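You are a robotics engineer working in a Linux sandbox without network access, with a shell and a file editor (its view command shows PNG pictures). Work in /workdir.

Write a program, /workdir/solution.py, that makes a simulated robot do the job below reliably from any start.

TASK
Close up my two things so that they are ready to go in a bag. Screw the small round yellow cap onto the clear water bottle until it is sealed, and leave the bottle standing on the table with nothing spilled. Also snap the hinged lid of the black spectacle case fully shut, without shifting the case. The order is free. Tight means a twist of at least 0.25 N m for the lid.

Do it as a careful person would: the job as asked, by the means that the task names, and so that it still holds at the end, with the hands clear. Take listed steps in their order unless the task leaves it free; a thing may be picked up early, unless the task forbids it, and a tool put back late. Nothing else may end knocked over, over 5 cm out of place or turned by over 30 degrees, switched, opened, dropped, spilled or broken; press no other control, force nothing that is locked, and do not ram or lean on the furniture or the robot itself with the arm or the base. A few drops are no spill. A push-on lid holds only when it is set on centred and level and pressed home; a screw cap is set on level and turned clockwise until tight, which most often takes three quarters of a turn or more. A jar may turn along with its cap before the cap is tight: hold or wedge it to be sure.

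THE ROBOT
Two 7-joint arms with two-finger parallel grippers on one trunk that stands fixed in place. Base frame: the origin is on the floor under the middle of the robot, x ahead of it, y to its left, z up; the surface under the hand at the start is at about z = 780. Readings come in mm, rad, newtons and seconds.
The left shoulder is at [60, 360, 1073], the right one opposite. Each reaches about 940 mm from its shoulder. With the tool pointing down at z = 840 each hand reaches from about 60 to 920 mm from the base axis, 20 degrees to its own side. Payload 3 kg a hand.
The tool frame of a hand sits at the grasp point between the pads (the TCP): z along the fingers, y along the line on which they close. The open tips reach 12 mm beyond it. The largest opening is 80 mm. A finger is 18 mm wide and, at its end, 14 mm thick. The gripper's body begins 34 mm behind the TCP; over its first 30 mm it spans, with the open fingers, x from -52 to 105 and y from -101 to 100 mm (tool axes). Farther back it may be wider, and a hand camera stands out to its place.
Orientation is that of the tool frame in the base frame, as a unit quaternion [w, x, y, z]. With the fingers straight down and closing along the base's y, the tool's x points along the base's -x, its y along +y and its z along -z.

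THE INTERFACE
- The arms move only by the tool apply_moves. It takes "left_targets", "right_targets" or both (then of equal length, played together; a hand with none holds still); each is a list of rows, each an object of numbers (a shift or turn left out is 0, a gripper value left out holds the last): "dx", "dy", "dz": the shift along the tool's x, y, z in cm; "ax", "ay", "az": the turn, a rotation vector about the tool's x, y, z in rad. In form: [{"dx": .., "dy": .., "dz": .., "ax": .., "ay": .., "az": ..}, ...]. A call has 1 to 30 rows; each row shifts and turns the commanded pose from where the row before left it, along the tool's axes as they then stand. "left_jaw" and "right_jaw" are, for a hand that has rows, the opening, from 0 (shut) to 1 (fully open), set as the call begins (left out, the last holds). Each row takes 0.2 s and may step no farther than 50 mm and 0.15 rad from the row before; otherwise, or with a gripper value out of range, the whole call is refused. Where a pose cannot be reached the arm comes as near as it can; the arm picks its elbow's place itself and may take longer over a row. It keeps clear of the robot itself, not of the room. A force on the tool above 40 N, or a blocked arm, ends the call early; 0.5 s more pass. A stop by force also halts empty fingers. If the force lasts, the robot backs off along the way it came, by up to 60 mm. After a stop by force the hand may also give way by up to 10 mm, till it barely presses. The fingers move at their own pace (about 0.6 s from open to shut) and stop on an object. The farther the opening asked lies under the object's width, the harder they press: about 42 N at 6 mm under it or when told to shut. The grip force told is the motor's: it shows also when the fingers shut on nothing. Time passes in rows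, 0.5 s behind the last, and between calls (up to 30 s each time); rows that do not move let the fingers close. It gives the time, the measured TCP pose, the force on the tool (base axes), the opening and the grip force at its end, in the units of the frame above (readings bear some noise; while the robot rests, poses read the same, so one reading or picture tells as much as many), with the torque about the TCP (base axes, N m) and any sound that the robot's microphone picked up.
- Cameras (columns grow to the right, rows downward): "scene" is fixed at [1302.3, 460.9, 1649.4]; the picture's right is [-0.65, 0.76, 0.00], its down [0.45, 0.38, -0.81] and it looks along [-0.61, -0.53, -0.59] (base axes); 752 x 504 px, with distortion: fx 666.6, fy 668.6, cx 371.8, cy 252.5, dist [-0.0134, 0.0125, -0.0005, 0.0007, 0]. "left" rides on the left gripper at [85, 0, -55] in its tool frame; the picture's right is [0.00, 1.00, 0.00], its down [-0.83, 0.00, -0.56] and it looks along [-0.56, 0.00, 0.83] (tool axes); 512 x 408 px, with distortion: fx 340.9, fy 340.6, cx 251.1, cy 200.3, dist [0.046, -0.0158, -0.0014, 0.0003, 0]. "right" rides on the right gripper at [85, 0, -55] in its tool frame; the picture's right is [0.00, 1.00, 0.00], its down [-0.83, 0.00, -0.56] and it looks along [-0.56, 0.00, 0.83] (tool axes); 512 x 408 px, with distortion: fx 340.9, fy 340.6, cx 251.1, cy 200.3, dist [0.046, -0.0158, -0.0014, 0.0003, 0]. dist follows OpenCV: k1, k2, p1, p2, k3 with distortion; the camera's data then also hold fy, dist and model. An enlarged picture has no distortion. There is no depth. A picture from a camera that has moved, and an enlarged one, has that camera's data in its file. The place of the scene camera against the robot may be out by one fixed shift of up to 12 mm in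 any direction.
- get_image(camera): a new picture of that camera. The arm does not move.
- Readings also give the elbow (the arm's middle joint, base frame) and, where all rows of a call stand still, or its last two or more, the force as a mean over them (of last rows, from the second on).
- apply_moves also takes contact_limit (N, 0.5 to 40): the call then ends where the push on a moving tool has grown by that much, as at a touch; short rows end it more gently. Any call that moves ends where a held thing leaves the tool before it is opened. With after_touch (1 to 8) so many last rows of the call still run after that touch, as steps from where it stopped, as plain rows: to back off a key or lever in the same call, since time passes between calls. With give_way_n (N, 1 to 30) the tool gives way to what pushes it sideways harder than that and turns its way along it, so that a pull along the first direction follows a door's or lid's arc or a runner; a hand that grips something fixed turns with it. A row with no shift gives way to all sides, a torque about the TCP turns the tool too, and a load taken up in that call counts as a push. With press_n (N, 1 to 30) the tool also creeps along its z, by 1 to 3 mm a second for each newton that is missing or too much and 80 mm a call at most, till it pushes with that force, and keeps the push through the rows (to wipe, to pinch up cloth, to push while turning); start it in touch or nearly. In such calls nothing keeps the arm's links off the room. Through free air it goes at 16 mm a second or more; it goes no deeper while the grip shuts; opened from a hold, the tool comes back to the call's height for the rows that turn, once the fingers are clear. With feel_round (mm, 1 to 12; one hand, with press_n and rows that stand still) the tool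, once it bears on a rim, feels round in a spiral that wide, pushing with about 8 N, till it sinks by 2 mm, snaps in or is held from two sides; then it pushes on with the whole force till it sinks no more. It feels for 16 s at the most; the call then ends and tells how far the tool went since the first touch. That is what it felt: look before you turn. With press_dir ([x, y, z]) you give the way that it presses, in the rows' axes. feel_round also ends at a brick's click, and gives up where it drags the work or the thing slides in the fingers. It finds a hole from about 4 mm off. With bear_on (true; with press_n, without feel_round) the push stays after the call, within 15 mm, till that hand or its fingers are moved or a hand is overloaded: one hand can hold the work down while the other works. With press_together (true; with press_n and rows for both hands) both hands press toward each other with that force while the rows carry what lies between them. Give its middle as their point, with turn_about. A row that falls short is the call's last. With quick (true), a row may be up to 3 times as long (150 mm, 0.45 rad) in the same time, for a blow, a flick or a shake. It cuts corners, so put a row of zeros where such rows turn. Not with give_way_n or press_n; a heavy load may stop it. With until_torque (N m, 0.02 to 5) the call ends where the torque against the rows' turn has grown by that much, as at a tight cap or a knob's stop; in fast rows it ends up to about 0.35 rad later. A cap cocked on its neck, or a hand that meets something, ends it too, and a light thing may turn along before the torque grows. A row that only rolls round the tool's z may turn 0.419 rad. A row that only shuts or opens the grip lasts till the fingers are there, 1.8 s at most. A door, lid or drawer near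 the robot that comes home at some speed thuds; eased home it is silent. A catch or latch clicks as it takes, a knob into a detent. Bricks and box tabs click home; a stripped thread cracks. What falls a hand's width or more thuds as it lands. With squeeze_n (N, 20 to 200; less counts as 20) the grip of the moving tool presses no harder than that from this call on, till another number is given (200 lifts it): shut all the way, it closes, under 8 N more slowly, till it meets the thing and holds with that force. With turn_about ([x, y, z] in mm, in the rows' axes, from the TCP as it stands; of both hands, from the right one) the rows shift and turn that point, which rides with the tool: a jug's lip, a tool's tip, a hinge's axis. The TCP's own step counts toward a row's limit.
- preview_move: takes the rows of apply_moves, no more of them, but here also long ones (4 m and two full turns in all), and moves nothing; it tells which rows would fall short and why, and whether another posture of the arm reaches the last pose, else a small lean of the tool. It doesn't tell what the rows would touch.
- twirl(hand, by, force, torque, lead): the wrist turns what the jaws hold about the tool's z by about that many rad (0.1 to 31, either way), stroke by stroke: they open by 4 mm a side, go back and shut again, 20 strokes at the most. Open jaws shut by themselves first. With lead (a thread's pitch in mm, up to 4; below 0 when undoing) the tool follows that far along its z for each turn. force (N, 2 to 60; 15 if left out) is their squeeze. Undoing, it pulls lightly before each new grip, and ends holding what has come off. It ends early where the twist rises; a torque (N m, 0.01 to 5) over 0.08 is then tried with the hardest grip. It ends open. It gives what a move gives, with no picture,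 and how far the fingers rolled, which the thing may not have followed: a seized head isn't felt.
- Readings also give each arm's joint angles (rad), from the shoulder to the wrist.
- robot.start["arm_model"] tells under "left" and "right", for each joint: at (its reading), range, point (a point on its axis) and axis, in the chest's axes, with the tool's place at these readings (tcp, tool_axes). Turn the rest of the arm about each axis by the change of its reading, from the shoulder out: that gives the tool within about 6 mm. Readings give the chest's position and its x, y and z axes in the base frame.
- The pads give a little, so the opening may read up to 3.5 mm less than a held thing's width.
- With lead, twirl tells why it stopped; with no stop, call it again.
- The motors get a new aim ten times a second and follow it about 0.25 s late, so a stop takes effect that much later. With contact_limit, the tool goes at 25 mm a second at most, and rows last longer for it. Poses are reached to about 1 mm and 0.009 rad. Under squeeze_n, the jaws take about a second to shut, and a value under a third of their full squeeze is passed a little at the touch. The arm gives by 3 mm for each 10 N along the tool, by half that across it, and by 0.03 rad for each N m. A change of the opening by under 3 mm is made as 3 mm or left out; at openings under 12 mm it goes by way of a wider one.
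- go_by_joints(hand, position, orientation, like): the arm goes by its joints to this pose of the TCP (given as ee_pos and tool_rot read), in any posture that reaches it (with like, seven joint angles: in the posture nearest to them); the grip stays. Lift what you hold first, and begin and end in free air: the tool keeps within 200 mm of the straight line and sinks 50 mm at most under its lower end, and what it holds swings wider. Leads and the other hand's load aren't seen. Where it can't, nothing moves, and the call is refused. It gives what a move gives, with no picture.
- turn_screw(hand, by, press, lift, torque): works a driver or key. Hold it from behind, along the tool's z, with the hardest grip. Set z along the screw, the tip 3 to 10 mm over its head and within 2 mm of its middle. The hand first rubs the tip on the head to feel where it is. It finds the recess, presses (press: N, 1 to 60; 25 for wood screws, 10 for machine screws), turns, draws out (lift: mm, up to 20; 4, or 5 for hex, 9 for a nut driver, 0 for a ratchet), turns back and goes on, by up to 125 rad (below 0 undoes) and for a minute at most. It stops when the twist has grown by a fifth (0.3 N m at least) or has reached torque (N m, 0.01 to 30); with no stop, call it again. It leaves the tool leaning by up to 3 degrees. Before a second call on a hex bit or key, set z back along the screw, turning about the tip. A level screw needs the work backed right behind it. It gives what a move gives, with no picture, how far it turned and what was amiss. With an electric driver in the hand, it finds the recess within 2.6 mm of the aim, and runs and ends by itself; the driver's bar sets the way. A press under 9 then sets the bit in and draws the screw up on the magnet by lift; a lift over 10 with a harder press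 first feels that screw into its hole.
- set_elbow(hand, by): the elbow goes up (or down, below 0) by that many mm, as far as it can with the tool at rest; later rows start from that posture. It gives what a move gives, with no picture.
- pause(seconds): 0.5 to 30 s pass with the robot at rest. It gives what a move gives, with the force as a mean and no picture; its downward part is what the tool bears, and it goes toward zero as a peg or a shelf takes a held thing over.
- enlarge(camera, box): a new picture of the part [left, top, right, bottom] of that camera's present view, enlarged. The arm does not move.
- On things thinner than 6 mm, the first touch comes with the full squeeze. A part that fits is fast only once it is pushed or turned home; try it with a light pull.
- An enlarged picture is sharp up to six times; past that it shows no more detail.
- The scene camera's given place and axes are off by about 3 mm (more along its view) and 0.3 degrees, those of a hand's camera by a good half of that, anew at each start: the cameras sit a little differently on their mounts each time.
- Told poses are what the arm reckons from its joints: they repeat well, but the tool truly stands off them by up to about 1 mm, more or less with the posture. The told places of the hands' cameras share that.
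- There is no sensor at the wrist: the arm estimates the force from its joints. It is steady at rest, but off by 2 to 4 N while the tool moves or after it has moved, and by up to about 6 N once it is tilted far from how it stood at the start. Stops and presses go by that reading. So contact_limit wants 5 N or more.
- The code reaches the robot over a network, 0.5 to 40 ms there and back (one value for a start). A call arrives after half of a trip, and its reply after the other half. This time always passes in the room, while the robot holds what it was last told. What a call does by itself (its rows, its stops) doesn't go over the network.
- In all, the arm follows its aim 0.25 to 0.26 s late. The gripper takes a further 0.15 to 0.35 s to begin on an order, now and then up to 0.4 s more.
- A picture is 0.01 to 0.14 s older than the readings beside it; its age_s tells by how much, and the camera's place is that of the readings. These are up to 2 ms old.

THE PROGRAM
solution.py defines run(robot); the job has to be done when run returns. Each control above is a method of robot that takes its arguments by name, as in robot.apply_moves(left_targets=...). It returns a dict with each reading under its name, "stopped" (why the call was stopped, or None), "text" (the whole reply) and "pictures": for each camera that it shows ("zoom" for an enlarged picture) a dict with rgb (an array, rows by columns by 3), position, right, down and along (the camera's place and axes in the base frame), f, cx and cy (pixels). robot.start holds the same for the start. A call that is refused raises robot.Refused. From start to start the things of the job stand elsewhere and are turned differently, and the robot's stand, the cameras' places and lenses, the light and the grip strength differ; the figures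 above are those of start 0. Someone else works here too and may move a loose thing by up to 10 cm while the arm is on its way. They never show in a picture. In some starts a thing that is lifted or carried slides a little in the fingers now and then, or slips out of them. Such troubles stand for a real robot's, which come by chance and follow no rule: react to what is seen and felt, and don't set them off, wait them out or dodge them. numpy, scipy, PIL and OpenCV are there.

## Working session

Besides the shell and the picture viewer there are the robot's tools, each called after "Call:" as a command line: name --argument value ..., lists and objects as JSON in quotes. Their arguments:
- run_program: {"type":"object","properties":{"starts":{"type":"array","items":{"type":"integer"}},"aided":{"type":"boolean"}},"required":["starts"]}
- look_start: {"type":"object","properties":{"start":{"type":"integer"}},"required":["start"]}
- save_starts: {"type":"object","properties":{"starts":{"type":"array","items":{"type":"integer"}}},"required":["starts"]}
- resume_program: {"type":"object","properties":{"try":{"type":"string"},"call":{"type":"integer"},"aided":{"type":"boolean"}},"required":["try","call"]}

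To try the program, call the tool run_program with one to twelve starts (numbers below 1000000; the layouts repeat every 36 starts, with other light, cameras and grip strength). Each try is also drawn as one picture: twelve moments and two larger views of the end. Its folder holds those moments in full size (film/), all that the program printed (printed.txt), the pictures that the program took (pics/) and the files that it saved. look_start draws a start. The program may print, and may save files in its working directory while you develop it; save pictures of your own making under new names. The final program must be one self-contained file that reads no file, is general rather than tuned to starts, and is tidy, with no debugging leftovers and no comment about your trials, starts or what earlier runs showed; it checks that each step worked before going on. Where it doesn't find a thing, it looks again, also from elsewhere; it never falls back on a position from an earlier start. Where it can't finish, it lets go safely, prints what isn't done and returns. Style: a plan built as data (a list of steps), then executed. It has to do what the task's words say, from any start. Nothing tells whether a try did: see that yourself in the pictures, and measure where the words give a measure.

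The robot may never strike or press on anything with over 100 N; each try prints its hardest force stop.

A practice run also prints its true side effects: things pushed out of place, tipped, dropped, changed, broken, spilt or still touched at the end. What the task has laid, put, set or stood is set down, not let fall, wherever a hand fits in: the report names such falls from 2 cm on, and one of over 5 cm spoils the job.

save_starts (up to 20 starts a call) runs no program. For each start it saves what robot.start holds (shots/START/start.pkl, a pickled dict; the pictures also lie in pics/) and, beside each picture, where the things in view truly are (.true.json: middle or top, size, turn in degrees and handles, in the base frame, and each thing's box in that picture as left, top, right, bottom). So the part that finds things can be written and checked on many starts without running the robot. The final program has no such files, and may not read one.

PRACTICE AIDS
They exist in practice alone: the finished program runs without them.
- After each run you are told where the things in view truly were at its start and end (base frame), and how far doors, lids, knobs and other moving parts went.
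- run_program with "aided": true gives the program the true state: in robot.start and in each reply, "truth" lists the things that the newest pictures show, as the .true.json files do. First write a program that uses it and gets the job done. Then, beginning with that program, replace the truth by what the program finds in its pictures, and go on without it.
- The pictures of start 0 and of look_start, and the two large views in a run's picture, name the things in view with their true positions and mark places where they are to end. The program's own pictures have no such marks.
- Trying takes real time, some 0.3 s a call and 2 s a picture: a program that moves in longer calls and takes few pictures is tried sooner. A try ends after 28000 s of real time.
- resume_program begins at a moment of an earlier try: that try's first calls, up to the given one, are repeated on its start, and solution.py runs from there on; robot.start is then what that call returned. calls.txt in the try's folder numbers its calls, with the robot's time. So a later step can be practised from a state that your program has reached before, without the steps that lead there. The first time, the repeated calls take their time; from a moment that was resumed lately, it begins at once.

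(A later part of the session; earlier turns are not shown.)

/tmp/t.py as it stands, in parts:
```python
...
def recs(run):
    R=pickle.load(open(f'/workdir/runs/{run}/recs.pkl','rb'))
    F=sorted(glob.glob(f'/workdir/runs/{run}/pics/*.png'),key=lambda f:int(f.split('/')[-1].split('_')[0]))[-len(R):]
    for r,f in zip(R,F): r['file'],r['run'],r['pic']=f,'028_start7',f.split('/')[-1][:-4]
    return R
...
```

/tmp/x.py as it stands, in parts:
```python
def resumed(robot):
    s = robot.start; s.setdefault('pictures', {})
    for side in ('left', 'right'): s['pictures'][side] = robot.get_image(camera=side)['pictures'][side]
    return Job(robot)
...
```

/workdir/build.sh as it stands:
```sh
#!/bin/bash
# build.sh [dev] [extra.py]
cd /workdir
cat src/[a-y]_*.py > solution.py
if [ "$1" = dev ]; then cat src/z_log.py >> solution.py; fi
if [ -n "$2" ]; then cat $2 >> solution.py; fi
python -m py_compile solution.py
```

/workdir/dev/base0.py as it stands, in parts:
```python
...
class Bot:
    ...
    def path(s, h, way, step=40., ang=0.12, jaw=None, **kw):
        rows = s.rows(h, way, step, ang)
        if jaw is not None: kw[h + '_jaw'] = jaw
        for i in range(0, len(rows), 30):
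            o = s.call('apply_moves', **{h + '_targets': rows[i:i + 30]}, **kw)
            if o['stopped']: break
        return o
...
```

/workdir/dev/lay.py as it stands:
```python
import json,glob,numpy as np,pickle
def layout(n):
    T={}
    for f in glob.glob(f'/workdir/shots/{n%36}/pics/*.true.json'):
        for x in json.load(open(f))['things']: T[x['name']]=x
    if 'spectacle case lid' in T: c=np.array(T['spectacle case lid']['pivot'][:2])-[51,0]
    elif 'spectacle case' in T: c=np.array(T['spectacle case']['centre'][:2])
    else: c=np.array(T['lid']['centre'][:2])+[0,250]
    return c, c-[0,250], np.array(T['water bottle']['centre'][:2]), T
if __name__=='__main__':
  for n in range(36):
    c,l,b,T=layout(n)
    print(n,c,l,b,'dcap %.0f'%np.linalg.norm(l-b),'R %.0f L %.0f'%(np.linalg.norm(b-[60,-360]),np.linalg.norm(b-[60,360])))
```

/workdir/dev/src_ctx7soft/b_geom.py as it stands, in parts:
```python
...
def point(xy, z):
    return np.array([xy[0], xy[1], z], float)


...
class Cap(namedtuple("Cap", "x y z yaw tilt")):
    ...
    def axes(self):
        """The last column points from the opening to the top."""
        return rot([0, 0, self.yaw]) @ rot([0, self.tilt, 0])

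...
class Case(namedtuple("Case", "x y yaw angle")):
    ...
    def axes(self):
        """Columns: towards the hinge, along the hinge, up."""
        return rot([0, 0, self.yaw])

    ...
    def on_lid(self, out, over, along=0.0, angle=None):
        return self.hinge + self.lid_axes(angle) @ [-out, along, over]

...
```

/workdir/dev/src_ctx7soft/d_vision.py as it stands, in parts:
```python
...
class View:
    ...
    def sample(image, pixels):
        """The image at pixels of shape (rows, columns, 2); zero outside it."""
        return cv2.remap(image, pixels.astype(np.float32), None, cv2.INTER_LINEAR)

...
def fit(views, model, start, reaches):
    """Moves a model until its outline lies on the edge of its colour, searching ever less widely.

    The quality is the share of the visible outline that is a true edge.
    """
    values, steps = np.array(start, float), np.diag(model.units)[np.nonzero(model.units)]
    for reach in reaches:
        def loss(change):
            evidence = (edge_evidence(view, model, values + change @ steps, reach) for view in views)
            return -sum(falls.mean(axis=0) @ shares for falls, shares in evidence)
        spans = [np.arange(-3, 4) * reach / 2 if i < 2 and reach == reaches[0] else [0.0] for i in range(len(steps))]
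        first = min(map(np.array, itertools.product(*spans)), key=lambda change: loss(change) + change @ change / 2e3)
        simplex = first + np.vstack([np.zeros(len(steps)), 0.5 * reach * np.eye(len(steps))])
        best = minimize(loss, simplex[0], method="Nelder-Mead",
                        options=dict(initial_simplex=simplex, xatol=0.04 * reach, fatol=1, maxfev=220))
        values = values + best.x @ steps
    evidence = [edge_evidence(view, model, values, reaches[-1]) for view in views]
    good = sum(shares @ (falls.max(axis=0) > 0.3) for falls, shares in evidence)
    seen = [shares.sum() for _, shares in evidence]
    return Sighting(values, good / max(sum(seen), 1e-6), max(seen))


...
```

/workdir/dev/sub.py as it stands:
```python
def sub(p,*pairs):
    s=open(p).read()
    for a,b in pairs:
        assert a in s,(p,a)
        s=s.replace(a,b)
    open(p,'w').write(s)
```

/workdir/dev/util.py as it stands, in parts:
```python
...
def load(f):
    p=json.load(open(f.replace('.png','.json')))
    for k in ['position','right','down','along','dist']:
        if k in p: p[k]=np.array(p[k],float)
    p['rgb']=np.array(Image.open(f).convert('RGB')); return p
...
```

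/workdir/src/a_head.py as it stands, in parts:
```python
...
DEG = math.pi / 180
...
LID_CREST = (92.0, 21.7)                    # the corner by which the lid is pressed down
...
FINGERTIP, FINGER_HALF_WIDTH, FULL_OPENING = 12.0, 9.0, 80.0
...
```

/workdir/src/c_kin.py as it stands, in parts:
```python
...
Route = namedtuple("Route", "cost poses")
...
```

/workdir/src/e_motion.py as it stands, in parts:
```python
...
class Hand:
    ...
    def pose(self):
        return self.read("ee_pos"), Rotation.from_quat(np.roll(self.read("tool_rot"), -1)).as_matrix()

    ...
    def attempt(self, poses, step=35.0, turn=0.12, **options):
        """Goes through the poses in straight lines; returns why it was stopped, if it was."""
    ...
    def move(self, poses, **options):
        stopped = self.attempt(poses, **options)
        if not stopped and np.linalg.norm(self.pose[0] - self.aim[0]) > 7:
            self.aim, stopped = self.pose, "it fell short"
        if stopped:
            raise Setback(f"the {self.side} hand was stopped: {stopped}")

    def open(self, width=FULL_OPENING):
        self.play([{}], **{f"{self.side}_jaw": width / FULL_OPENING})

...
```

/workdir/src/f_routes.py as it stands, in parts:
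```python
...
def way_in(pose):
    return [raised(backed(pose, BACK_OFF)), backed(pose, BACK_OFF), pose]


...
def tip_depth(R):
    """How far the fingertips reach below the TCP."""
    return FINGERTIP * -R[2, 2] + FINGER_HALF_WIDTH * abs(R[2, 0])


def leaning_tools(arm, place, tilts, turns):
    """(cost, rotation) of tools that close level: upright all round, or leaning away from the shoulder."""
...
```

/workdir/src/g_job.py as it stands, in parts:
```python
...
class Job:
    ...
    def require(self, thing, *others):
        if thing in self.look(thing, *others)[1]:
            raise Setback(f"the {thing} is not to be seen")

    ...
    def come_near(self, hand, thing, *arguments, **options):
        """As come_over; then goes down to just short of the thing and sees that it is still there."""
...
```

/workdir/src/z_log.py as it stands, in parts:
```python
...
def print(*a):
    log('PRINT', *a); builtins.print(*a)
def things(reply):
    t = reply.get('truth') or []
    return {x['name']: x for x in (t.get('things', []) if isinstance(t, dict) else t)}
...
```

```bash
cd /workdir && cat dev/t_ring.py; cat dev/sm.py; cat dev/x_press.py; cat dev/x_resume.py; ls runs | tail -8
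```

```text
exec(open('/workdir/dev/vlib.py').read())
import os, multiprocessing as mp
old=edge_evidence
def new(view, model, values, reach):
    solids = model.solids(values)
    at, normal, length = outline(view, solids)
    top, foot = view.project(solids[0].mean(axis=0) + [UP, -UP])
    length = length * ramp(model.side * normal @ (foot - top) / (np.linalg.norm(foot - top) + 1e-9), -0.3, -0.1)
    offsets = np.array([-1, -0.5, -0.2, 0.2, 0.5, 1])[:, None, None]
    pixels = at + offsets * max(reach * view.scale(solids[0][0]), 2.0) * normal
    across = view.sample(view.maps[model.colour], pixels)
    outside=np.maximum.accumulate(across[:2:-1]) if MODE==1 else np.maximum.accumulate(across[:2:-1])
    inside=across[:3] if MODE==1 else np.maximum.accumulate(across[2::-1])[::-1]
    return inside - outside, length * view.sample(view.clear, pixels).min(axis=0) / (length.sum() + 1e-9)
def one(run):
    global edge_evidence, MODE
    out=[]
    try: R=recs(run)
    except Exception: return out
    rng=np.random.default_rng(1)
    for r in R:
        B=r['truth'].get('water bottle')
        if r['name']!='enlarge' or not B or B['tilt']>0 or not r['hands']: continue
        b=np.array(B['centre'][:2]); v=recview(r); px=v.project(point(b,RING_FOOT))
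        if np.abs(px-[256,204]).max()>60 or v.position[2]<RING_FOOT: continue
        c=r['truth'].get('lid'); on=bool(c and c['centre'][2]>980)
        for k in range(2):
            s=b+rng.normal(0,2,2); row=[]
            for MODE in (0,1,2):
                edge_evidence=new if MODE else old
                f=fit([v],RING,s,(5,2,1.5)); row+=[np.linalg.norm(f.values-b),f.quality,f.seen]
            out.append((run,r['pic'],on,row))
    return out
runs=[d for d in sorted(os.listdir('/workdir/runs')) if d[:3] in ('028','039','044','045','046','047','051','052') or d[:3]>'052']
with mp.Pool(2) as P: O=sum(P.map(one,runs),[])
for on in (False,True):
    A=np.array([o[3] for o in O if o[2]==on and o[3][2]>.25])
    for m in range(3):
        e,q=A[:,3*m],A[:,3*m+1]; ok=q>.75
        print('cap on' if on else 'open',m,len(A),'accepted',ok.sum(),'err median %.2f p95 %.2f max %.1f'%(np.median(e[ok]),np.percentile(e[ok],95),e[ok].max()),'>3:',(e[ok]>3).sum())
for o in O:
    if o[3][2]>.25 and (o[3][6]>3 or o[3][7]<.75): print(o[:3],np.round(o[3],2).tolist())
import sys,re,glob,pickle,numpy as np
sys.path.insert(0,'/workdir/dev')
from lay import layout
for d in sorted(glob.glob(f'/workdir/runs/{sys.argv[1]}_start*'),key=lambda d:int(d.split('start')[-1])):
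    n=int(d.split('start')[-1]); L=open(d+'/log.txt').read().splitlines(); c,cap,b,T=layout(n%36)
    o=[]; step=''
    for l in L:
        if l.startswith('STEP'): step=l[5:]
        m=re.search(r'cap \[ *(\S+) +(\S+) +(\S+) +(\S+) +([^\]\s]+) *\]',l)
        if 'LOOK' in l and m and step.startswith(('set the cap','screw')): o.append('z%.1f'%float(m.group(3))+('' if float(m.group(5))==0 else 'askew'))
        if 'wound' in l: o.append('tw'+l.split()[1])
        if 'feel_round' in l: o.append('feel')
        if 'heard' in l: o.append(step[:5]+':'+l.split('heard:')[1].strip()[:30])
        if step=='hold the bottle' and 'squeeze_n' in l: o.append(l.split()[1]+'h'+'/'.join(re.search(r' w (\S+) g (\S+)',l).groups()))
        if 'squeeze_n' in l and step.startswith(('make room','put the')): o.append('carry-'+l.split()[1])
        if l.startswith('PRINT') and 'is sealed and' not in l: o.append('['+l[6:]+']')
    try:
        R=pickle.load(open(d+'/recs.pkl','rb')); S={}
        for r in R:
            for k in ('spectacle case','spectacle case lid'):
                if k in r['fresh']: S.setdefault(r['step'][:9],{})[k]=r['truth'][k]
        e=[(s,np.round(np.array(v['spectacle case']['centre'][:2])-c[:2],1).tolist(),v['spectacle case'].get('yaw')) for s,v in S.items() if 'spectacle case' in v and s in ('bring the','snap the ','check the')]
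        if len(sys.argv)>2: o.append(str(e))
    except Exception as e: o.append(repr(e))
    print(n,f'L{n%36}',*o)
def run(robot):
    job=resumed(robot); L,R=job.hands; job.require('case'); c0=job.case; print(np.array(c0))
    L.open(0)
    poses = job.come_near(L, "case", lambda: press_routes(L.arm, job.case), (), case=False)
    L.move(poses[2:3], step=15); o=[]
    for p in poses[3:]:
        L.attempt([p], step=8); r=job.eyes.robot.get_image(camera='left'); T=things(r); lid=T.get('spectacle case lid'); c=T.get('spectacle case')
        f=fit([job.eyes.develop(L,r['pictures']['left'])],CASE,Case(*(c['centre'][:2] if c else c0[:2]),0,lid['now']*DEG),(5,2))
        print('tip',(L.pose[0]+12*L.pose[1][:,2])[::2],c and (c['centre'],c['tilt']),lid['centre'][::2],lid['now'],'| fit',f.values/[1,1,DEG,DEG],'%.2f %.2f'%(f.quality,f.seen))
def resumed(robot):
    s = robot.start; s.setdefault('pictures', {})
    for side in ('left', 'right'): s['pictures'][side] = robot.get_image(camera=side)['pictures'][side]
    return Job(robot)
045_start1015
046_start1015
047_start1015
048_start1015
049_start1015
050_start1015
051_start1017
052_start1015
```

```bash
cd /workdir && cat dev/vlib.py && export OMP_NUM_THREADS=1 && time python dev/t_ring.py | cut -c1-170 | head -70
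```

```text
import sys,pickle,time,json,glob; sys.path.insert(0,'/workdir/dev')
from lay import layout
from util import load
from PIL import Image
for f in ['a_head','b_geom','c_kin','d_vision']: exec(open(f'/workdir/src/{f}.py').read())
np.set_printoptions(precision=1, suppress=True, linewidth=200)
def draw(view,solids,im=None,k=2,col=(0,255,0)):
    if im is None: im=cv2.resize(np.clip(view.rgb*(0.6+0.4*view.clear[...,None]),0,255).astype(np.uint8),None,fx=k,fy=k,interpolation=cv2.INTER_CUBIC)
    at,n,l=outline(view,solids)
    for p,w in zip(at,l):
        if w>0: cv2.circle(im,(int((p[0]+.5)*k),int((p[1]+.5)*k)),1,col,-1)
    return im
def start_views(n,cal=True):
    s=pickle.load(open(f'/workdir/shots/{n}/start.pkl','rb')); V=[];E=[]
    for h in ('left','right'):
        pose=(np.array(s[h+'_ee_pos']),Rotation.from_quat(np.roll(s[h+'_tool_rot'],-1)).as_matrix())
        p=s['pictures'][h]; g=white_balance(p); e=mount_error(View(p,g),pose,s[h+'_width']); E.append(e)
        V.append(View(p,g,pose[1]@e*cal,finger_screens(pose,80)))
    return V,E
def runview(run,name,side=None,width=80):
    side=side or name.split('_')[1]
    d=f'/workdir/runs/{run}/pics/'
    f0=glob.glob(d+f'000_{side}.png') or sorted(glob.glob(d+f'*_{side}.png'))
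    g=white_balance(load(f0[0])); p=load(d+name+'.png')
    scr=[]
    if 'zoom' not in name:
        A=np.array([p['right'],p['down'],p['along']]).T; C=np.array([[0,1,0],unit([-.83,0,-.56]),unit([-.56,0,.83])]).T
        R=A@C.T; scr=finger_screens((p['position']-R@[85,0,-55],R),width)
    return View(p,g,0,scr)
CAMROT=np.array([[0,1,0],unit([-.83,0,-.56]),unit([-.56,0,.83])]).T
_mounts={}
def toolpose(p):
    R=np.array([p['right'],p['down'],p['along']]).T@CAMROT.T
    return (p['position']-R@[85,0,-55],R)
def mount(run,side):
    if (run,side) not in _mounts:
        p=load(f'/workdir/runs/{run}/pics/000_{side}.png'); g=white_balance(p)
        _mounts[run,side]=mount_error(View(p,g),toolpose(p),80.1),g
    return _mounts[run,side]
def calview(run,name,side=None,width=None,cal=1):
    d=f'/workdir/runs/{run}/pics/'; p=load(d+name+'.png'); parent=p
    if 'zoom' in name:
        k=int(name[:3])
        for f in sorted(glob.glob(d+'*_left.png')+glob.glob(d+'*_right.png'),reverse=True):
            if int(f.split('/')[-1][:3])<k:
                q=json.load(open(f.replace('.png','.json')))
                if np.linalg.norm(np.array(q['position'])-p['position'])<1.5: parent=load(f); side=f.split('_')[-1][:-4]; break
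    else: side=name.split('_')[1]
    e,g=mount(run,side); pose=toolpose(parent)
    v=View(p,g,pose[1]@e*cal,finger_screens(pose,width) if width else []); v.pose=pose; v.side=side
    return v
def recs(run):
    R=pickle.load(open(f'/workdir/runs/{run}/recs.pkl','rb'))
    F=sorted((f for f in glob.glob(f'/workdir/runs/{run}/pics/*.png') if int(f.split('/')[-1].split('_')[0])>0),key=lambda f:int(f.split('/')[-1].split('_')[0]))
    assert len(F)==len(R),(len(F),len(R))
    for r,f in zip(R,F): r['file'],r['run'],r['pic']=f,run,f.split('/')[-1][:-4]
    return R
def recview(r,screens=True):
    e,g=mount(r['run'],r['cam']); pose,width,_=r['hands'][r['cam']]
    return View(load(r['file']),g,pose[1]@e,finger_screens(pose,width) if screens else [])
def crop(r,c,size=36,px_out=200,txt='',solids=None):
    p=load(r['file']); v=recview(r); c=np.array(c,float); px=v.project(c); h=size*v.scale(c)
    if not(0<px[0]<512 and 0<px[1]<408): return None
    k=px_out/(2*h); M=np.array([[k,0,px_out/2-k*px[0]],[0,k,px_out/2-k*px[1]]])
    im=cv2.warpAffine(p['rgb'],M,(px_out,px_out),flags=cv2.INTER_CUBIC)
    if solids:
        at,n,l=outline(v,solids,40)
        for q in at: cv2.circle(im,tuple(np.round(M@[*q,1]).astype(int).tolist()),1,(0,255,0),-1)
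    cv2.putText(im,r['run'][-2:]+' '+r['pic']+' '+txt,(2,12),0,.4,(255,0,255)); return im
def sheet(ims,cols=6,out='/tmp/m.png'):
    ims=[i for i in ims if i is not None]
    while len(ims)%cols: ims.append(ims[0]*0)
    Image.fromarray(np.vstack([np.hstack(ims[i:i+cols]) for i in range(0,len(ims),cols)])).save(out)
open 0 560 accepted 556 err median 1.50 p95 3.83 max 5.7 >3: 95
open 1 560 accepted 555 err median 1.49 p95 3.82 max 5.8 >3: 92
open 2 560 accepted 558 err median 1.48 p95 3.79 max 93.6 >3: 97
cap on 0 662 accepted 652 err median 2.27 p95 3.30 max 14.1 >3: 53
cap on 1 662 accepted 660 err median 2.15 p95 3.16 max 14.1 >3: 48
cap on 2 662 accepted 661 err median 2.07 p95 3.04 max 10.8 >3: 35
('028_start1', '153_zoom', True) [10.73, 0.83, 1.0, 10.74, 0.83, 1.0, 10.79, 0.86, 1.0]
('028_start1', '153_zoom', True) [10.77, 0.83, 1.0, 10.72, 0.86, 1.0, 10.78, 0.86, 1.0]
('028_start1', '288_zoom', True) [10.62, 0.83, 1.0, 10.61, 0.85, 1.0, 10.55, 0.85, 1.0]
('028_start1', '478_zoom', True) [3.79, 1.0, 1.0, 3.79, 1.0, 1.0, 3.74, 1.0, 1.0]
('028_start1', '478_zoom', True) [3.78, 1.0, 1.0, 3.78, 1.0, 1.0, 3.77, 1.0, 1.0]
('028_start1', '786_zoom', True) [3.16, 1.0, 1.0, 3.16, 1.0, 1.0, 3.04, 1.0, 1.0]
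('028_start1', '786_zoom', True) [3.14, 1.0, 1.0, 3.14, 1.0, 1.0, 3.07, 1.0, 1.0]
('028_start1', '788_zoom', True) [3.18, 1.0, 1.0, 3.18, 1.0, 1.0, 3.13, 1.0, 1.0]
('028_start1', '788_zoom', True) [3.18, 1.0, 1.0, 3.18, 1.0, 1.0, 3.1, 1.0, 1.0]
('028_start1', '790_zoom', True) [3.15, 1.0, 1.0, 3.15, 1.0, 1.0, 3.12, 1.0, 1.0]
('028_start1', '790_zoom', True) [3.14, 1.0, 1.0, 3.14, 1.0, 1.0, 3.12, 1.0, 1.0]
('028_start1', '803_zoom', True) [3.08, 1.0, 1.0, 3.08, 1.0, 1.0, 3.03, 1.0, 1.0]
('028_start1', '803_zoom', True) [3.09, 1.0, 1.0, 3.09, 1.0, 1.0, 3.05, 1.0, 1.0]
('028_start1', '805_zoom', True) [3.07, 1.0, 1.0, 3.07, 1.0, 1.0, 3.04, 1.0, 1.0]
('028_start1', '805_zoom', True) [3.08, 1.0, 1.0, 3.08, 1.0, 1.0, 3.05, 1.0, 1.0]
('028_start1', '807_zoom', True) [3.11, 1.0, 1.0, 3.11, 1.0, 1.0, 3.1, 1.0, 1.0]
('028_start1', '807_zoom', True) [3.16, 1.0, 1.0, 3.16, 1.0, 1.0, 3.12, 1.0, 1.0]
('028_start1', '809_zoom', True) [3.1, 1.0, 1.0, 3.1, 1.0, 1.0, 3.08, 1.0, 1.0]
('028_start1', '809_zoom', True) [3.1, 1.0, 1.0, 3.1, 1.0, 1.0, 3.11, 1.0, 1.0]
('028_start1', '900_zoom', True) [3.53, 1.0, 1.0, 3.53, 1.0, 1.0, 3.48, 1.0, 1.0]
('028_start1', '900_zoom', True) [3.54, 1.0, 1.0, 3.54, 1.0, 1.0, 3.52, 1.0, 1.0]
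('028_start1', '957_zoom', True) [3.11, 1.0, 1.0, 3.11, 1.0, 1.0, 3.05, 1.0, 1.0]
('028_start1', '957_zoom', True) [3.06, 1.0, 1.0, 3.06, 1.0, 1.0, 3.04, 1.0, 1.0]
('028_start7', '110_zoom', True) [14.61, 0.67, 1.0, 14.44, 0.69, 1.0, 14.61, 0.64, 1.0]
('028_start7', '357_zoom', False) [2.96, 0.99, 1.0, 2.92, 0.99, 1.0, 3.05, 1.0, 1.0]
('028_start8', '005_zoom', False) [3.21, 1.0, 1.0, 3.21, 1.0, 1.0, 3.25, 1.0, 1.0]
('028_start8', '005_zoom', False) [3.21, 1.0, 1.0, 3.21, 1.0, 1.0, 3.22, 1.0, 1.0]
('028_start8', '142_zoom', False) [3.85, 1.0, 1.0, 3.87, 1.0, 1.0, 3.88, 1.0, 1.0]
('028_start8', '142_zoom', False) [3.83, 1.0, 1.0, 3.83, 1.0, 1.0, 3.8, 1.0, 1.0]
('028_start8', '379_zoom', False) [3.75, 1.0, 1.0, 10.66, 0.67, 1.0, 3.61, 1.0, 1.0]
('028_start8', '379_zoom', False) [3.76, 1.0, 1.0, 3.62, 1.0, 1.0, 3.61, 1.0, 1.0]
('028_start8', '466_zoom', False) [3.9, 1.0, 1.0, 3.91, 1.0, 1.0, 3.96, 1.0, 1.0]
('028_start8', '466_zoom', False) [3.92, 1.0, 1.0, 3.88, 1.0, 1.0, 3.93, 1.0, 1.0]
('028_start8', '509_zoom', False) [3.39, 1.0, 1.0, 3.29, 1.0, 1.0, 3.31, 1.0, 1.0]
('028_start8', '509_zoom', False) [3.38, 1.0, 1.0, 10.16, 0.67, 1.0, 3.3, 1.0, 1.0]
('028_start8', '511_zoom', False) [3.29, 1.0, 1.0, 3.21, 1.0, 1.0, 3.27, 1.0, 1.0]
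('028_start8', '511_zoom', False) [10.07, 0.67, 1.0, 10.09, 0.67, 1.0, 3.25, 1.0, 1.0]
('028_start8', '561_zoom', False) [3.67, 1.0, 1.0, 3.67, 1.0, 1.0, 3.65, 1.0, 1.0]
('028_start8', '561_zoom', False) [3.7, 1.0, 1.0, 3.7, 1.0, 1.0, 3.7, 1.0, 1.0]
('028_start8', '655_zoom', False) [3.24, 1.0, 1.0, 3.24, 1.0, 1.0, 3.26, 1.0, 1.0]
('028_start8', '655_zoom', False) [3.25, 1.0, 1.0, 3.25, 1.0, 1.0, 3.28, 1.0, 1.0]
('028_start8', '659_zoom', False) [3.22, 1.0, 1.0, 3.22, 1.0, 1.0, 3.24, 1.0, 1.0]
('028_start8', '659_zoom', False) [3.25, 1.0, 1.0, 3.26, 1.0, 1.0, 3.25, 1.0, 1.0]
('028_start8', '680_zoom', False) [3.3, 1.0, 1.0, 3.25, 1.0, 1.0, 3.27, 1.0, 1.0]
('028_start8', '680_zoom', False) [3.27, 1.0, 1.0, 3.27, 1.0, 1.0, 3.3, 1.0, 1.0]
('028_start8', '700_zoom', False) [3.08, 1.0, 1.0, 3.08, 1.0, 1.0, 3.05, 1.0, 1.0]
('028_start8', '700_zoom', False) [3.07, 1.0, 1.0, 3.07, 1.0, 1.0, 3.06, 1.0, 1.0]
('028_start8', '789_zoom', False) [3.53, 1.0, 1.0, 3.53, 1.0, 1.0, 3.54, 1.0, 1.0]
('028_start8', '789_zoom', False) [3.53, 1.0, 1.0, 3.53, 1.0, 1.0, 3.52, 1.0, 1.0]
('028_start8', '793_zoom', False) [3.37, 1.0, 1.0, 3.38, 1.0, 1.0, 3.38, 1.0, 1.0]
('028_start8', '793_zoom', False) [3.37, 1.0, 1.0, 3.37, 1.0, 1.0, 3.41, 1.0, 1.0]
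('039_start1009', '147_zoom', False) [3.11, 0.98, 1.0, 3.11, 0.98, 1.0, 3.12, 1.0, 1.0]
('039_start1009', '147_zoom', False) [3.15, 0.98, 1.0, 3.15, 0.98, 1.0, 3.13, 1.0, 1.0]
('039_start1009', '161_zoom', False) [3.15, 1.0, 1.0, 3.12, 1.0, 1.0, 3.12, 1.0, 1.0]
('039_start1009', '161_zoom', False) [3.17, 1.0, 1.0, 3.17, 1.0, 1.0, 3.15, 1.0, 1.0]
('039_start1009', '247_zoom', False) [3.6, 1.0, 1.0, 3.6, 1.0, 1.0, 3.58, 1.0, 1.0]
('039_start1009', '247_zoom', False) [3.62, 1.0, 1.0, 3.59, 1.0, 1.0, 3.58, 1.0, 1.0]
('039_start1009', '275_zoom', False) [3.3, 1.0, 1.0, 3.31, 1.0, 1.0, 3.24, 1.0, 1.0]
('039_start1009', '275_zoom', False) [3.3, 1.0, 1.0, 3.31, 1.0, 1.0, 3.24, 1.0, 1.0]
('039_start1009', '325_zoom', False) [3.07, 0.7, 1.0, 3.07, 0.7, 1.0, 2.99, 0.7, 1.0]
('039_start1009', '325_zoom', False) [3.1, 0.7, 1.0, 3.12, 0.7, 1.0, 3.04, 0.7, 1.0]
('039_start1009', '359_zoom', False) [3.03, 1.0, 1.0, 3.0, 1.0, 1.0, 3.02, 1.0, 1.0]
('039_start1009', '359_zoom', False) [3.06, 1.0, 1.0, 3.01, 1.0, 1.0, 3.02, 1.0, 1.0]
('039_start1010', '005_zoom', False) [4.28, 1.0, 1.0, 4.26, 1.0, 1.0, 4.28, 1.0, 1.0]
real	0m45.012s
user	1m22.260s
sys	0m1.523s
```

```bash
cd /workdir && export OMP_NUM_THREADS=1 && sed -i 's/if o\[3\]\[2\]>.25 and (o\[3\]\[6\]>3 or o\[3\]\[7\]<.75)/if o[3][2]>.25 and (max(o[3][0],o[3][3],o[3][6])>4.6 or o[3][7]<.75)/' dev/t_ring.py && python dev/t_ring.py | cut -c1-170 | tail -n +7 | awk '!s[$1 $2]++' | head -50
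```

```text
('028_start1', '149_zoom', True) [10.93, 0.86, 1.0, 10.91, 0.86, 1.0, 1.59, 0.83, 1.0]
('028_start1', '153_zoom', True) [10.73, 0.83, 1.0, 10.74, 0.83, 1.0, 10.79, 0.86, 1.0]
('028_start1', '196_zoom', True) [10.39, 0.85, 1.0, 10.35, 0.85, 1.0, 1.75, 0.84, 1.0]
('028_start1', '200_zoom', True) [10.34, 0.88, 1.0, 10.33, 0.88, 1.0, 1.71, 0.83, 1.0]
('028_start1', '217_zoom', True) [8.42, 0.72, 1.0, 0.27, 0.89, 1.0, 0.22, 0.89, 1.0]
('028_start1', '243_zoom', True) [10.89, 0.86, 1.0, 10.8, 0.86, 1.0, 1.78, 0.83, 1.0]
('028_start1', '247_zoom', True) [10.66, 0.88, 1.0, 10.7, 0.88, 1.0, 1.79, 0.83, 1.0]
('028_start1', '288_zoom', True) [10.62, 0.83, 1.0, 10.61, 0.85, 1.0, 10.55, 0.85, 1.0]
('028_start1', '292_zoom', True) [10.4, 0.88, 1.0, 1.77, 0.84, 1.0, 1.77, 0.84, 1.0]
('028_start1', '336_zoom', True) [10.68, 0.86, 1.0, 10.69, 0.88, 1.0, 1.66, 0.83, 1.0]
('028_start1', '340_zoom', True) [10.59, 0.86, 1.0, 10.57, 0.86, 1.0, 1.6, 0.83, 1.0]
('028_start1', '758_zoom', True) [8.27, 0.72, 1.0, 0.42, 0.89, 1.0, 0.32, 0.89, 1.0]
('028_start1', '804_zoom', True) [8.02, 0.72, 1.0, 0.74, 0.89, 1.0, 0.66, 0.89, 1.0]
('028_start1', '877_zoom', True) [7.63, 0.72, 1.0, 1.07, 0.89, 1.0, 1.02, 0.89, 1.0]
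('028_start1', '881_zoom', True) [7.73, 0.72, 1.0, 0.93, 0.89, 1.0, 0.92, 0.89, 1.0]
('028_start1', '908_zoom', True) [8.24, 0.72, 1.0, 0.46, 0.89, 1.0, 0.54, 0.89, 1.0]
('028_start1', '1058_zoom', True) [8.17, 0.72, 1.0, 0.67, 0.89, 1.0, 0.64, 0.89, 1.0]
('028_start7', '110_zoom', True) [14.61, 0.67, 1.0, 14.44, 0.69, 1.0, 14.61, 0.64, 1.0]
('028_start8', '379_zoom', False) [3.75, 1.0, 1.0, 10.66, 0.67, 1.0, 3.61, 1.0, 1.0]
('028_start8', '509_zoom', False) [3.38, 1.0, 1.0, 10.16, 0.67, 1.0, 3.3, 1.0, 1.0]
('028_start8', '511_zoom', False) [10.07, 0.67, 1.0, 10.09, 0.67, 1.0, 3.25, 1.0, 1.0]
('039_start1008', '124_zoom', True) [14.15, 0.83, 0.92, 14.13, 0.78, 0.93, 1.03, 0.95, 1.0]
('039_start1009', '325_zoom', False) [3.07, 0.7, 1.0, 3.07, 0.7, 1.0, 2.99, 0.7, 1.0]
('039_start1013', '079_zoom', False) [5.03, 1.0, 1.0, 5.03, 1.0, 1.0, 5.07, 1.0, 1.0]
('039_start1015', '195_zoom', True) [5.41, 0.75, 1.0, 1.7, 1.0, 1.0, 1.83, 1.0, 1.0]
('039_start1016', '018_zoom', False) [5.73, 0.97, 1.0, 5.78, 0.97, 1.0, 5.75, 1.0, 1.0]
('039_start1025', '005_zoom', False) [4.98, 1.0, 1.0, 5.0, 1.0, 1.0, 5.06, 1.0, 1.0]
('039_start1025', '019_zoom', False) [4.87, 0.94, 1.0, 3.47, 0.94, 1.0, 93.59, 0.89, 1.0]
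('039_start1025', '181_zoom', True) [5.74, 1.0, 1.0, 5.85, 1.0, 1.0, 5.75, 1.0, 1.0]
('039_start1025', '227_zoom', True) [5.54, 1.0, 1.0, 5.55, 1.0, 1.0, 5.6, 1.0, 1.0]
('047_start1015', '191_zoom', True) [5.46, 0.81, 1.0, 0.69, 1.0, 1.0, 0.78, 1.0, 1.0]
('052_start1015', '123_zoom', True) [10.78, 0.99, 1.0, 0.32, 0.97, 1.0, 0.32, 0.97, 1.0]
('052_start1015', '137_zoom', True) [10.44, 1.0, 1.0, 0.88, 1.0, 1.0, 0.85, 1.0, 1.0]
('052_start1015', '145_zoom', True) [10.79, 1.0, 1.0, 1.02, 1.0, 1.0, 0.97, 1.0, 1.0]
```

```bash
cd /workdir && cat dev/sub.py && python - <<'E'
import sys; sys.path.insert(0,'dev')
from sub import sub
sub('src/d_vision.py',
('''    across = view.sample(view.maps[model.colour], pixels)
    return across[:3] - across[:2:-1], length''','''    across = view.sample(view.maps[model.colour], pixels)
    inside, outside = across[:3], across[:2:-1]
    if model.side > 0:                                  # of several edges one over the other, the lowest counts
        inside, outside = np.maximum.accumulate(inside[::-1])[::-1], np.maximum.accumulate(outside)
    return inside - outside, length'''),
('''            return -sum(falls.mean(axis=0) @ shares for falls, shares in evidence)''',
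 '''            return change @ change / (80 * reach ** 2) - sum(falls.mean(axis=0) @ shares for falls, shares in evidence)'''),
('''key=lambda change: loss(change) + change @ change / 2e3)''','''key=loss)'''))
E
sed -i 's/^    for MODE in.*//' dev/t_ring.py; export OMP_NUM_THREADS=1; python dev/t_ring.py | cut -c1-170 | awk '!s[$1 $2 $3]++' | head -24
```

```text
def sub(p,*pairs):
    s=open(p).read()
    for a,b in pairs:
        assert a in s,(p,a)
        s=s.replace(a,b)
    open(p,'w').write(s)
open 0 560 accepted 558 err median 1.47 p95 3.79 max 5.8 >3: 100
open 1 560 accepted 558 err median 1.49 p95 3.83 max 5.7 >3: 96
open 2 560 accepted 558 err median 1.47 p95 3.79 max 5.8 >3: 100
cap on 0 662 accepted 661 err median 2.09 p95 3.03 max 10.8 >3: 36
cap on 1 662 accepted 660 err median 2.18 p95 3.17 max 14.1 >3: 48
cap on 2 662 accepted 661 err median 2.09 p95 3.03 max 10.8 >3: 36
('028_start1', '149_zoom', True) [1.59, 0.83, 1.0, 10.92, 0.86, 1.0, 1.59, 0.83, 1.0]
('028_start1', '153_zoom', True) [10.77, 0.86, 1.0, 10.76, 0.83, 1.0, 10.77, 0.86, 1.0]
('028_start1', '196_zoom', True) [1.72, 0.84, 1.0, 10.35, 0.85, 1.0, 1.72, 0.84, 1.0]
('028_start1', '200_zoom', True) [1.7, 0.83, 1.0, 10.36, 0.88, 1.0, 1.7, 0.83, 1.0]
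('028_start1', '243_zoom', True) [1.79, 0.83, 1.0, 10.83, 0.86, 1.0, 1.79, 0.83, 1.0]
('028_start1', '247_zoom', True) [1.79, 0.83, 1.0, 10.7, 0.88, 1.0, 1.79, 0.83, 1.0]
('028_start1', '288_zoom', True) [10.57, 0.85, 1.0, 10.56, 0.85, 1.0, 10.57, 0.85, 1.0]
('028_start1', '336_zoom', True) [1.64, 0.83, 1.0, 10.68, 0.88, 1.0, 1.64, 0.83, 1.0]
('028_start1', '340_zoom', True) [1.6, 0.83, 1.0, 10.55, 0.86, 1.0, 1.6, 0.83, 1.0]
('028_start7', '110_zoom', True) [14.33, 0.69, 1.0, 14.34, 0.69, 1.0, 14.33, 0.69, 1.0]
('039_start1008', '124_zoom', True) [1.03, 0.97, 1.0, 14.11, 0.78, 0.94, 1.03, 0.97, 1.0]
('039_start1009', '325_zoom', False) [3.02, 0.7, 1.0, 3.09, 0.7, 1.0, 3.02, 0.7, 1.0]
('039_start1013', '079_zoom', False) [5.05, 1.0, 1.0, 5.03, 1.0, 1.0, 5.05, 1.0, 1.0]
('039_start1016', '018_zoom', False) [5.78, 1.0, 1.0, 5.74, 0.97, 1.0, 5.78, 1.0, 1.0]
('039_start1025', '005_zoom', False) [5.03, 1.0, 1.0, 4.98, 1.0, 1.0, 5.03, 1.0, 1.0]
('039_start1025', '019_zoom', False) [5.04, 0.94, 1.0, 5.02, 0.94, 1.0, 5.04, 0.94, 1.0]
('039_start1025', '181_zoom', True) [5.12, 1.0, 1.0, 4.86, 1.0, 1.0, 5.12, 1.0, 1.0]
('039_start1025', '227_zoom', True) [5.57, 1.0, 1.0, 5.6, 1.0, 1.0, 5.57, 1.0, 1.0]
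```

```bash
cd /workdir && grep -n "STEP\|drift\|truth" runs/052_start1015/log.txt | sed -n 1,60p | cut -c1-260; cat runs/052_start1015/calls.txt | sed -n 60,110p | tr '\n' ';' | cut -c1-1800
```

```text
1:STEP find the things
4:     truth l B [[790.0, 130.0, 886.0], -178.0, 0] L [[865.0, 261.0, 848.0], 100.0]
5:     truth r B [[790.0, 130.0, 886.0], -178.0, 0] L [[865.0, 261.0, 848.0], 100.0]
8:STEP make room to work
11:     truth l B [[790.0, 130.0, 886.0], -178.0, 0] cap [[790.0, 11.0, 786.0], -90.0, 0] case [[790.0, 261.0, 790.0], -90.0, 0] L [[865.0, 261.0, 848.0], 100.0]
12:     truth r B [[790.0, 130.0, 886.0], -178.0, 0] cap [[790.0, 11.0, 786.0], -90.0, 0] case [[790.0, 261.0, 790.0], -90.0, 0] L [[865.0, 261.0, 848.0], 100.0]
15:     truth l B [[790.0, 130.0, 886.0], -178.0, 0] cap [[790.0, 11.0, 786.0], -90.0, 0] case [[790.0, 261.0, 790.0], -90.0, 0] L [[865.0, 261.0, 848.0], 100.0]
16:     truth r B [[790.0, 130.0, 886.0], -178.0, 0] cap [[790.0, 11.0, 786.0], -90.0, 0] case [[790.0, 261.0, 790.0], -90.0, 0] L [[865.0, 261.0, 848.0], 100.0]
20:     truth l B [[790.0, 131.0, 887.0], -178.0, 0] cap [[790.0, 11.0, 786.0], -90.0, 0] case [[790.0, 261.0, 790.0], -90.0, 0] L [[865.0, 261.0, 848.0], 100.0]
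24:     truth l B [[780.0, 113.0, 895.0], -178.0, 0] cap [[790.0, 11.0, 786.0], -90.0, 0] case [[790.0, 261.0, 790.0], -90.0, 0] L [[865.0, 261.0, 848.0], 100.0]
27:     truth l B [[752.0, 102.0, 894.0], -178.0, 0] cap [[790.0, 11.0, 786.0], -90.0, 0] case [[790.0, 261.0, 790.0], -90.0, 0] L [[865.0, 261.0, 848.0], 100.0]
30:     truth l B [[724.0, 88.0, 894.0], -178.0, 0] cap [[790.0, 11.0, 786.0], -90.0, 0] case [[790.0, 261.0, 790.0], -90.0, 0] L [[865.0, 261.0, 848.0], 100.0]
33:     truth l B [[696.0, 76.0, 894.0], -178.0, 0] cap [[790.0, 11.0, 786.0], -90.0, 0] case [[790.0, 261.0, 790.0], -90.0, 0] L [[865.0, 261.0, 848.0], 100.0]
38:     truth l B [[697.0, 75.0, 886.0], -178.0, 0] cap [[790.0, 11.0, 786.0], -90.0, 0] case [[790.0, 261.0, 790.0], -90.0, 0] L [[865.0, 261.0, 848.0], 100.0]
39:     truth r B [[697.0, 75.0, 886.0], -178.0, 0] cap [[790.0, 11.0, 786.0], -90.0, 0] case [[790.0, 261.0, 790.0], -90.0, 0] L [[865.0, 261.0, 848.0], 100.0]
44:STEP bring the lid forward
47:     truth l B [[697.0, 75.0, 886.0], -178.0, 0] cap [[790.0, 11.0, 786.0], -90.0, 0] case [[790.0, 261.0, 790.0], -90.0, 0] L [[865.0, 261.0, 848.0], 100.0]
48:     truth r B [[697.0, 75.0, 886.0], -178.0, 0] cap [[790.0, 11.0, 786.0], -90.0, 0] case [[790.0, 261.0, 790.0], -90.0, 0] L [[865.0, 261.0, 848.0], 100.0]
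51:     truth l B [[697.0, 75.0, 886.0], -178.0, 0] cap [[790.0, 11.0, 786.0], -90.0, 0] case [[790.0, 261.0, 790.0], -90.0, 0] L [[865.0, 261.0, 848.0], 100.0]
52:     truth r B [[697.0, 75.0, 886.0], -178.0, 0] cap [[790.0, 11.0, 786.0], -90.0, 0] case [[790.0, 261.0, 790.0], -90.0, 0] L [[865.0, 261.0, 848.0], 100.0]
60:     truth l B [[697.0, 75.0, 886.0], -178.0, 0] L [[824.0, 261.0, 852.0], 55.5]
61:     truth r B [[697.0, 75.0, 886.0], -178.0, 0] L [[824.0, 261.0, 852.0], 55.5]
64:STEP snap the lid shut
67:     truth l B [[697.0, 75.0, 886.0], -178.0, 0] cap [[790.0, 11.0, 786.0], -90.0, 0] case [[789.0, 261.0, 790.0], -90.0, 0] L [[824.0, 261.0, 852.0], 55.5]
68:     truth r B [[697.0, 75.0, 886.0], -178.0, 0] cap [[790.0, 11.0, 786.0], -90.0, 0] case [[789.0, 261.0, 790.0], -90.0, 0] L [[824.0, 261.0, 852.0], 55.5]
71:     truth l B [[697.0, 75.0, 886.0], -178.0, 0] cap [[790.0, 11.0, 786.0], -90.0, 0] case [[789.0, 261.0, 790.0], -90.0, 0] L [[824.0, 261.0, 852.0], 55.5]
72:     truth r B [[697.0, 75.0, 886.0], -178.0, 0] cap [[790.0, 11.0, 786.0], -90.0, 0] case [[789.0, 261.0, 790.0], -90.0, 0] L [[824.0, 261.0, 852.0], 55.5]
76:     truth l B [[697.0, 75.0, 886.0], -178.0, 0] cap [[790.0, 11.0, 786.0], -90.0, 0] case [[784.0, 261.0, 790.0], -91.0, 0] L [[809.0, 261.0, 847.0], 43.1]
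77:     drift [-7.1  0.1]
79:     truth l B [[697.0, 75.0, 886.0], -178.0, 0] cap [[790.0, 11.0, 786.0], -90.0, 0] case [[782.0, 261.0, 790.0], -91.0, 0] L [[797.0, 261.0, 841.0], 31.1]
80:     drift [-9.5  0.6]
82:     truth l B [[697.0, 75.0, 886.0], -178.0, 0] cap [[790.0, 11.0, 786.0], -90.0, 0] case [[781.0, 261.0, 790.0], -91.0, 0] L [[787.0, 261.0, 830.0], 15.5]
83:     drift [-11.    0.2]
86:     truth l B [[697.0, 75.0, 886.0], -178.0, 0] cap [[790.0, 11.0, 786.0], -90.0, 0] case [[781.0, 261.0, 790.0], -92.0, 0] L [[781.0, 261.0, 817.0], -0.0]
87:     drift [-10.   -0.6]
92:     truth l B [[697.0, 75.0, 886.0], -178.0, 0] L [[790.0, 261.0, 817.0], -0.0]
93:     truth r B [[697.0, 75.0, 886.0], -178.0, 0] L [[790.0, 261.0, 817.0], -0.0]
96:STEP make room for the bottle
98:STEP hold the bottle
101:     truth r B [[697.0, 75.0, 886.0], -178.0, 0] cap [[790.0, 11.0, 786.0], -90.0, 0] case [[790.0, 261.0, 790.0], -92.0, 0] L [[790.0, 261.0, 817.0], -0.0]
104:     truth r B [[697.0, 75.0, 886.0], -178.0, 0] cap [[790.0, 11.0, 786.0], -90.0, 0] case [[790.0, 261.0, 790.0], -92.0, 0] L [[790.0, 261.0, 817.0], -0.0]
109:STEP bring the cap
112:     truth r B [[698.0, 76.0, 887.0], -179.0, 0] cap [[790.0, 11.0, 786.0], -90.0, 0] case [[790.0, 261.0, 790.0], -92.0, 0] L [[790.0, 261.0, 817.0], -0.0]
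115:     truth r B [[698.0, 76.0, 887.0], -179.0, 0] cap [[790.0, 11.0, 786.0], -90.0, 0] case [[790.0, 261.0, 790.0], -92.0, 0] L [[790.0, 261.0, 817.0], -0.0]
119:     truth r B [[698.0, 76.0, 887.0], -180.0, 0] cap [[790.0, 11.0, 787.0], -90.0, 0] case [[790.0, 261.0, 790.0], -92.0, 0] L [[790.0, 261.0, 817.0], -0.0]
122:STEP set the cap on the neck
123:     truth r B [[698.0, 76.0, 887.0], -180.0, 0] cap [[697.0, 77.0, 1003.0], -83.0, 0] case [[790.0, 261.0, 790.0], -92.0, 0] L [[790.0, 261.0, 817.0], -0.0]
130:     truth r B [[698.0, 76.0, 887.0], -180.0, 0] cap [[698.0, 76.0, 993.0], -83.0, 0] case [[790.0, 261.0, 790.0], -92.0, 0] L [[790.0, 261.0, 817.0], -0.0]
133:STEP screw the cap tight
136:     truth r B [[698.0, 76.0, 887.0], -180.0, 0] cap [[698.0, 76.0, 993.0], -83.0, 0] case [[790.0, 261.0, 790.0], -92.0, 0] L [[790.0, 261.0, 817.0], -0.0]
145:STEP find the things
146:     truth l B [[698.0, 76.0, 886.0], -180.0, 0] cap [[698.0, 76.0, 993.0], -83.0, 0] L [[790.0, 261.0, 817.0], -0.0]
147:     truth r B [[698.0, 76.0, 886.0], -180.0, 0] cap [[698.0, 76.0, 993.0], -83.0, 0] L [[790.0, 261.0, 817.0], -0.0]
150:STEP make room to work
152:STEP make room for the bottle
154:STEP hold the bottle
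157:     truth l B [[698.0, 76.0, 886.0], -180.0, 0] cap [[698.0, 76.0, 993.0], -83.0, 0] case [[790.0, 261.0, 790.0], -92.0, 0] L [[790.0, 261.0, 817.0], -0.0]
160:     truth l B [[698.0, 76.0, 886.0], -180.0, 0] cap [[698.0, 76.0, 993.0], -83.0, 0] case [[790.0, 261.0, 790.0], -92.0, 0] L [[790.0, 261.0, 817.0], -0.0]
165:STEP screw the cap tight
168:     truth l B [[697.0, 76.0, 887.0], -180.0, 0] cap [[697.0, 76.0, 993.0], -83.0, 0] case [[790.0, 261.0, 790.0], -92.0, 0] L [[790.0, 261.0, 817.0], -0.0]
60 62.2 s apply_moves;61 62.2 s get_image;62 62.3 s get_image;63 63.7 s apply_moves;64 65.8 s apply_moves;65 65.9 s get_image;66 67.5 s apply_moves;67 67.5 s get_image;68 69.3 s apply_moves;69 69.3 s get_image;70 71.1 s apply_moves;71 72.8 s apply_moves;72 72.8 s get_image;73 74.8 s apply_moves;74 77.0 s apply_moves;75 78.3 s apply_moves;76 80.6 s go_by_joints;77 80.6 s get_image;78 80.7 s get_image;79 83.1 s apply_moves;80 86.6 s go_by_joints;81 86.6 s get_image;82 86.7 s enlarge;83 86.9 s enlarge;84 88.5 s apply_moves;85 88.5 s get_image;86 88.6 s enlarge;87 90.3 s apply_moves;88 92.2 s apply_moves;89 93.3 s apply_moves;90 96.2 s go_by_joints;91 96.3 s get_image;92 98.6 s apply_moves;93 98.6 s get_image;94 98.8 s enlarge;95 100.2 s apply_moves;96 101.7 s apply_moves;97 101.7 s get_image;98 104.5 s apply_moves;99 104.5 s get_image;100 104.6 s enlarge;101 105.7 s apply_moves;102 107.8 s apply_moves;103 112.4 s apply_moves;104 113.6 s apply_moves;105 114.7 s apply_moves;106 114.7 s get_image;107 114.8 s enlarge;108 115.5 s apply_moves;109 117.5 s go_by_joints;110 117.5 s get_image;
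```

```bash
cd /workdir && python - <<'E'
import pickle
R=pickle.load(open('runs/052_start1015/recs.pkl','rb'))
print([(r['n'],r['step'][:8]) for r in R if 45<r['n']<80])
E
sed -n 64,91p runs/052_start1015/log.txt | grep -v truth | cut -c1-230
```

```text
[(46, 'bring th'), (53, 'bring th'), (54, 'bring th'), (57, 'snap the'), (58, 'snap the'), (59, 'snap the'), (61, 'snap the'), (62, 'snap the'), (65, 'snap the'), (67, 'snap the'), (69, 'snap the'), (72, 'snap the'), (77, 'snap the'), (78, 'snap the')]
STEP snap the lid shut
    57.5 l apply_moves {'left_targets': 1, 'left_jaw': 0.0} tcp [ 449.9  275.2 1299.8] w 0.0 g 25.5 F [-0.2  0.2 -1.1] q [0.23, -0.57, -0.03, 2.08, 0.04, 1.46, -0.3] Tz -0.03 0.12
    60.4 l go_by_joints {} tcp [ 814.2  261.2 1068.5] w 0.0 g 25.4 F [ 0.3 -0.6 -1. ] q [0.11, 0.63, 0.03, 1.21, -0.02, 1.17, 0.01] Tz 0.04 -0.1
  LOOK ('case', 'bottle') missing [] case [790.3 260.6  -0.7  55.7] bottle [698.2  76.5] cap [790.   10.7 786.5   0.    0. ] cpu 0.2
    62.2 l apply_moves {'left_targets': 5} tcp [813.9 261.7 960.2] w 0.0 g 25.8 F [-0.7  0.3 -1. ] q [0.11, 0.7, 0.03, 1.36, -0.02, 0.94, -0.0] Tz -0.03 -0.11
  LOOK ('case',) missing [] case [790.8 259.7   0.   55.1] bottle [698.2  76.5] cap [790.   10.7 786.5   0.    0. ] cpu 0.1
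    63.7 l apply_moves {'left_targets': 4} tcp [821.4 261.  905.1] w 0.0 g 26.0 F [-0.3 -0.1 -0.7] q [0.11, 0.8, 0.03, 1.34, -0.02, 0.86, -0.0] Tz -0.04 0.02
    65.8 l apply_moves {'left_targets': 8} tcp [791.7 261.6 892.7] w 0.0 g 25.5 F [-0.7  1.1 -0.5] q [0.11, 0.71, 0.03, 1.52, -0.02, 0.76, 0.0] Tz 0.13 -0.05
     drift [-7.1  0.1]
    67.5 l apply_moves {'left_targets': 5} tcp [779.9 261.2 876.7] w 0.0 g 25.6 F [-0.6  0.2 -0.6] q [0.11, 0.7, 0.03, 1.59, -0.02, 0.71, 0.01] Tz 0.08 -0.05
     drift [-9.5  0.6]
    69.3 l apply_moves {'left_targets': 6} tcp [766.2 261.2 857.4] w 0.0 g 25.4 F [-0.7  1.5  0.5] q [0.12, 0.7, 0.03, 1.66, -0.02, 0.65, 0.01] Tz 0.07 -0.05
     drift [-11.    0.2]
    71.1 l apply_moves {'left_targets': 6} tcp [757.2 260.9 836.4] w 0.0 g 25.7 F [-1.8  0.9  1.8] q [0.12, 0.71, 0.02, 1.69, -0.03, 0.6, 0.02] Tz 0.17 -0.06 heard: click
    72.8 l apply_moves {'left_targets': 6, 'press_n': 8, 'press_dir': [0.13917310096006538, -1.3973602461745313e-17, 0.99026806874157]} tcp [757.7 260.9 836.3] w 0.0 g 25.7 F [-0.5  0.7  6.4] q [0.12, 0.72, 0.02, 1.69, -0.03, 0.59
     drift [-10.   -0.6]
    74.8 l apply_moves {'left_targets': 7, 'press_n': 8, 'press_dir': [0.14199127792150126, 1.0000090000811951e-05, 0.989867908811179]} tcp [767.1 261.2 836.1] w 0.0 g 25.2 F [-1.9 -1.   6.1] q [0.12, 0.74, 0.03, 1.64, -0.03, 0.62
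    77.0 l apply_moves {'left_targets': 8} tcp [ 759.4  261.8 1063.1] w 0.0 g 26.0 F [ 0.  -0.4 -1.3] q [0.11, 0.42, 0.04, 1.55, -0.02, 1.03, 0.01] Tz -0.09 0.02
    78.3 l apply_moves {'left_targets': 1, 'left_jaw': 1.0} tcp [ 759.6  261.8 1064. ] w 80.0 g 0.1 F [-0.5 -0.1 -0.9] q [0.11, 0.42, 0.04, 1.55, -0.02, 1.03, 0.01] Tz -0.03 0.03
    80.6 l go_by_joints {} tcp [ 450.1  275.1 1300.3] w 80.0 g 0.2 F [-0.8 -0.2 -1.3] q [0.22, -0.57, -0.02, 2.08, 0.04, 1.46, -0.3] Tz 0.11 -0.02
```

```bash
cd /workdir && cat > dev/x_press2.py <<'E'
OFF0,OFF1,TILTS=-1.0,0.0,(8,16,24,32)
def press_routes(arm, case):
    tools = [(1 + cost, R) for cost, R in leaning_tools(arm, case, TILTS, (0,)) if R[2,2]>-0.999]
    tips = [case.on_lid(*LID_CREST, angle=angle) + (OFF0 + OFF1 * angle) * case.axes[:, 0]
            for angle in np.linspace(case.angle + 6 * DEG, 0, 14)]
    routes = []
    for cost, R in tools:
        arc = [(point(tip - FINGERTIP * R[:, 2], tip[2] + tip_depth(R)), R) for tip in tips]
        routes.append(Route(cost, [*way_in(arc[0]), *arc[1:]]))
    return routes
def run(robot):
    job=resumed(robot); L,R=job.hands; job.require('case')
    L.open(0)
    poses = job.come_near(L, "case", lambda: press_routes(L.arm, job.case), (), case=False)
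    print('tilt',math.degrees(math.acos(-poses[0][1][2,2])), np.array(job.case))
    L.move(poses[2:3], step=15); o=[]
    for a,b in ((3,5),(5,7),(7,10),(10,13),(13,20)):
        L.attempt(poses[a:b], step=5); r=job.eyes.robot.get_image(camera='left'); T=things(r); lid=T.get('spectacle case lid'); c=T.get('spectacle case')
        print('tip',(L.pose[0]+12*L.pose[1][:,2])[::2],c and (c['centre'],c['tilt']),lid['now'])
E
cat dev/x_resume.py dev/x_press2.py > /tmp/x.py && ./build.sh dev /tmp/x.py
```

```text
(no output)
```

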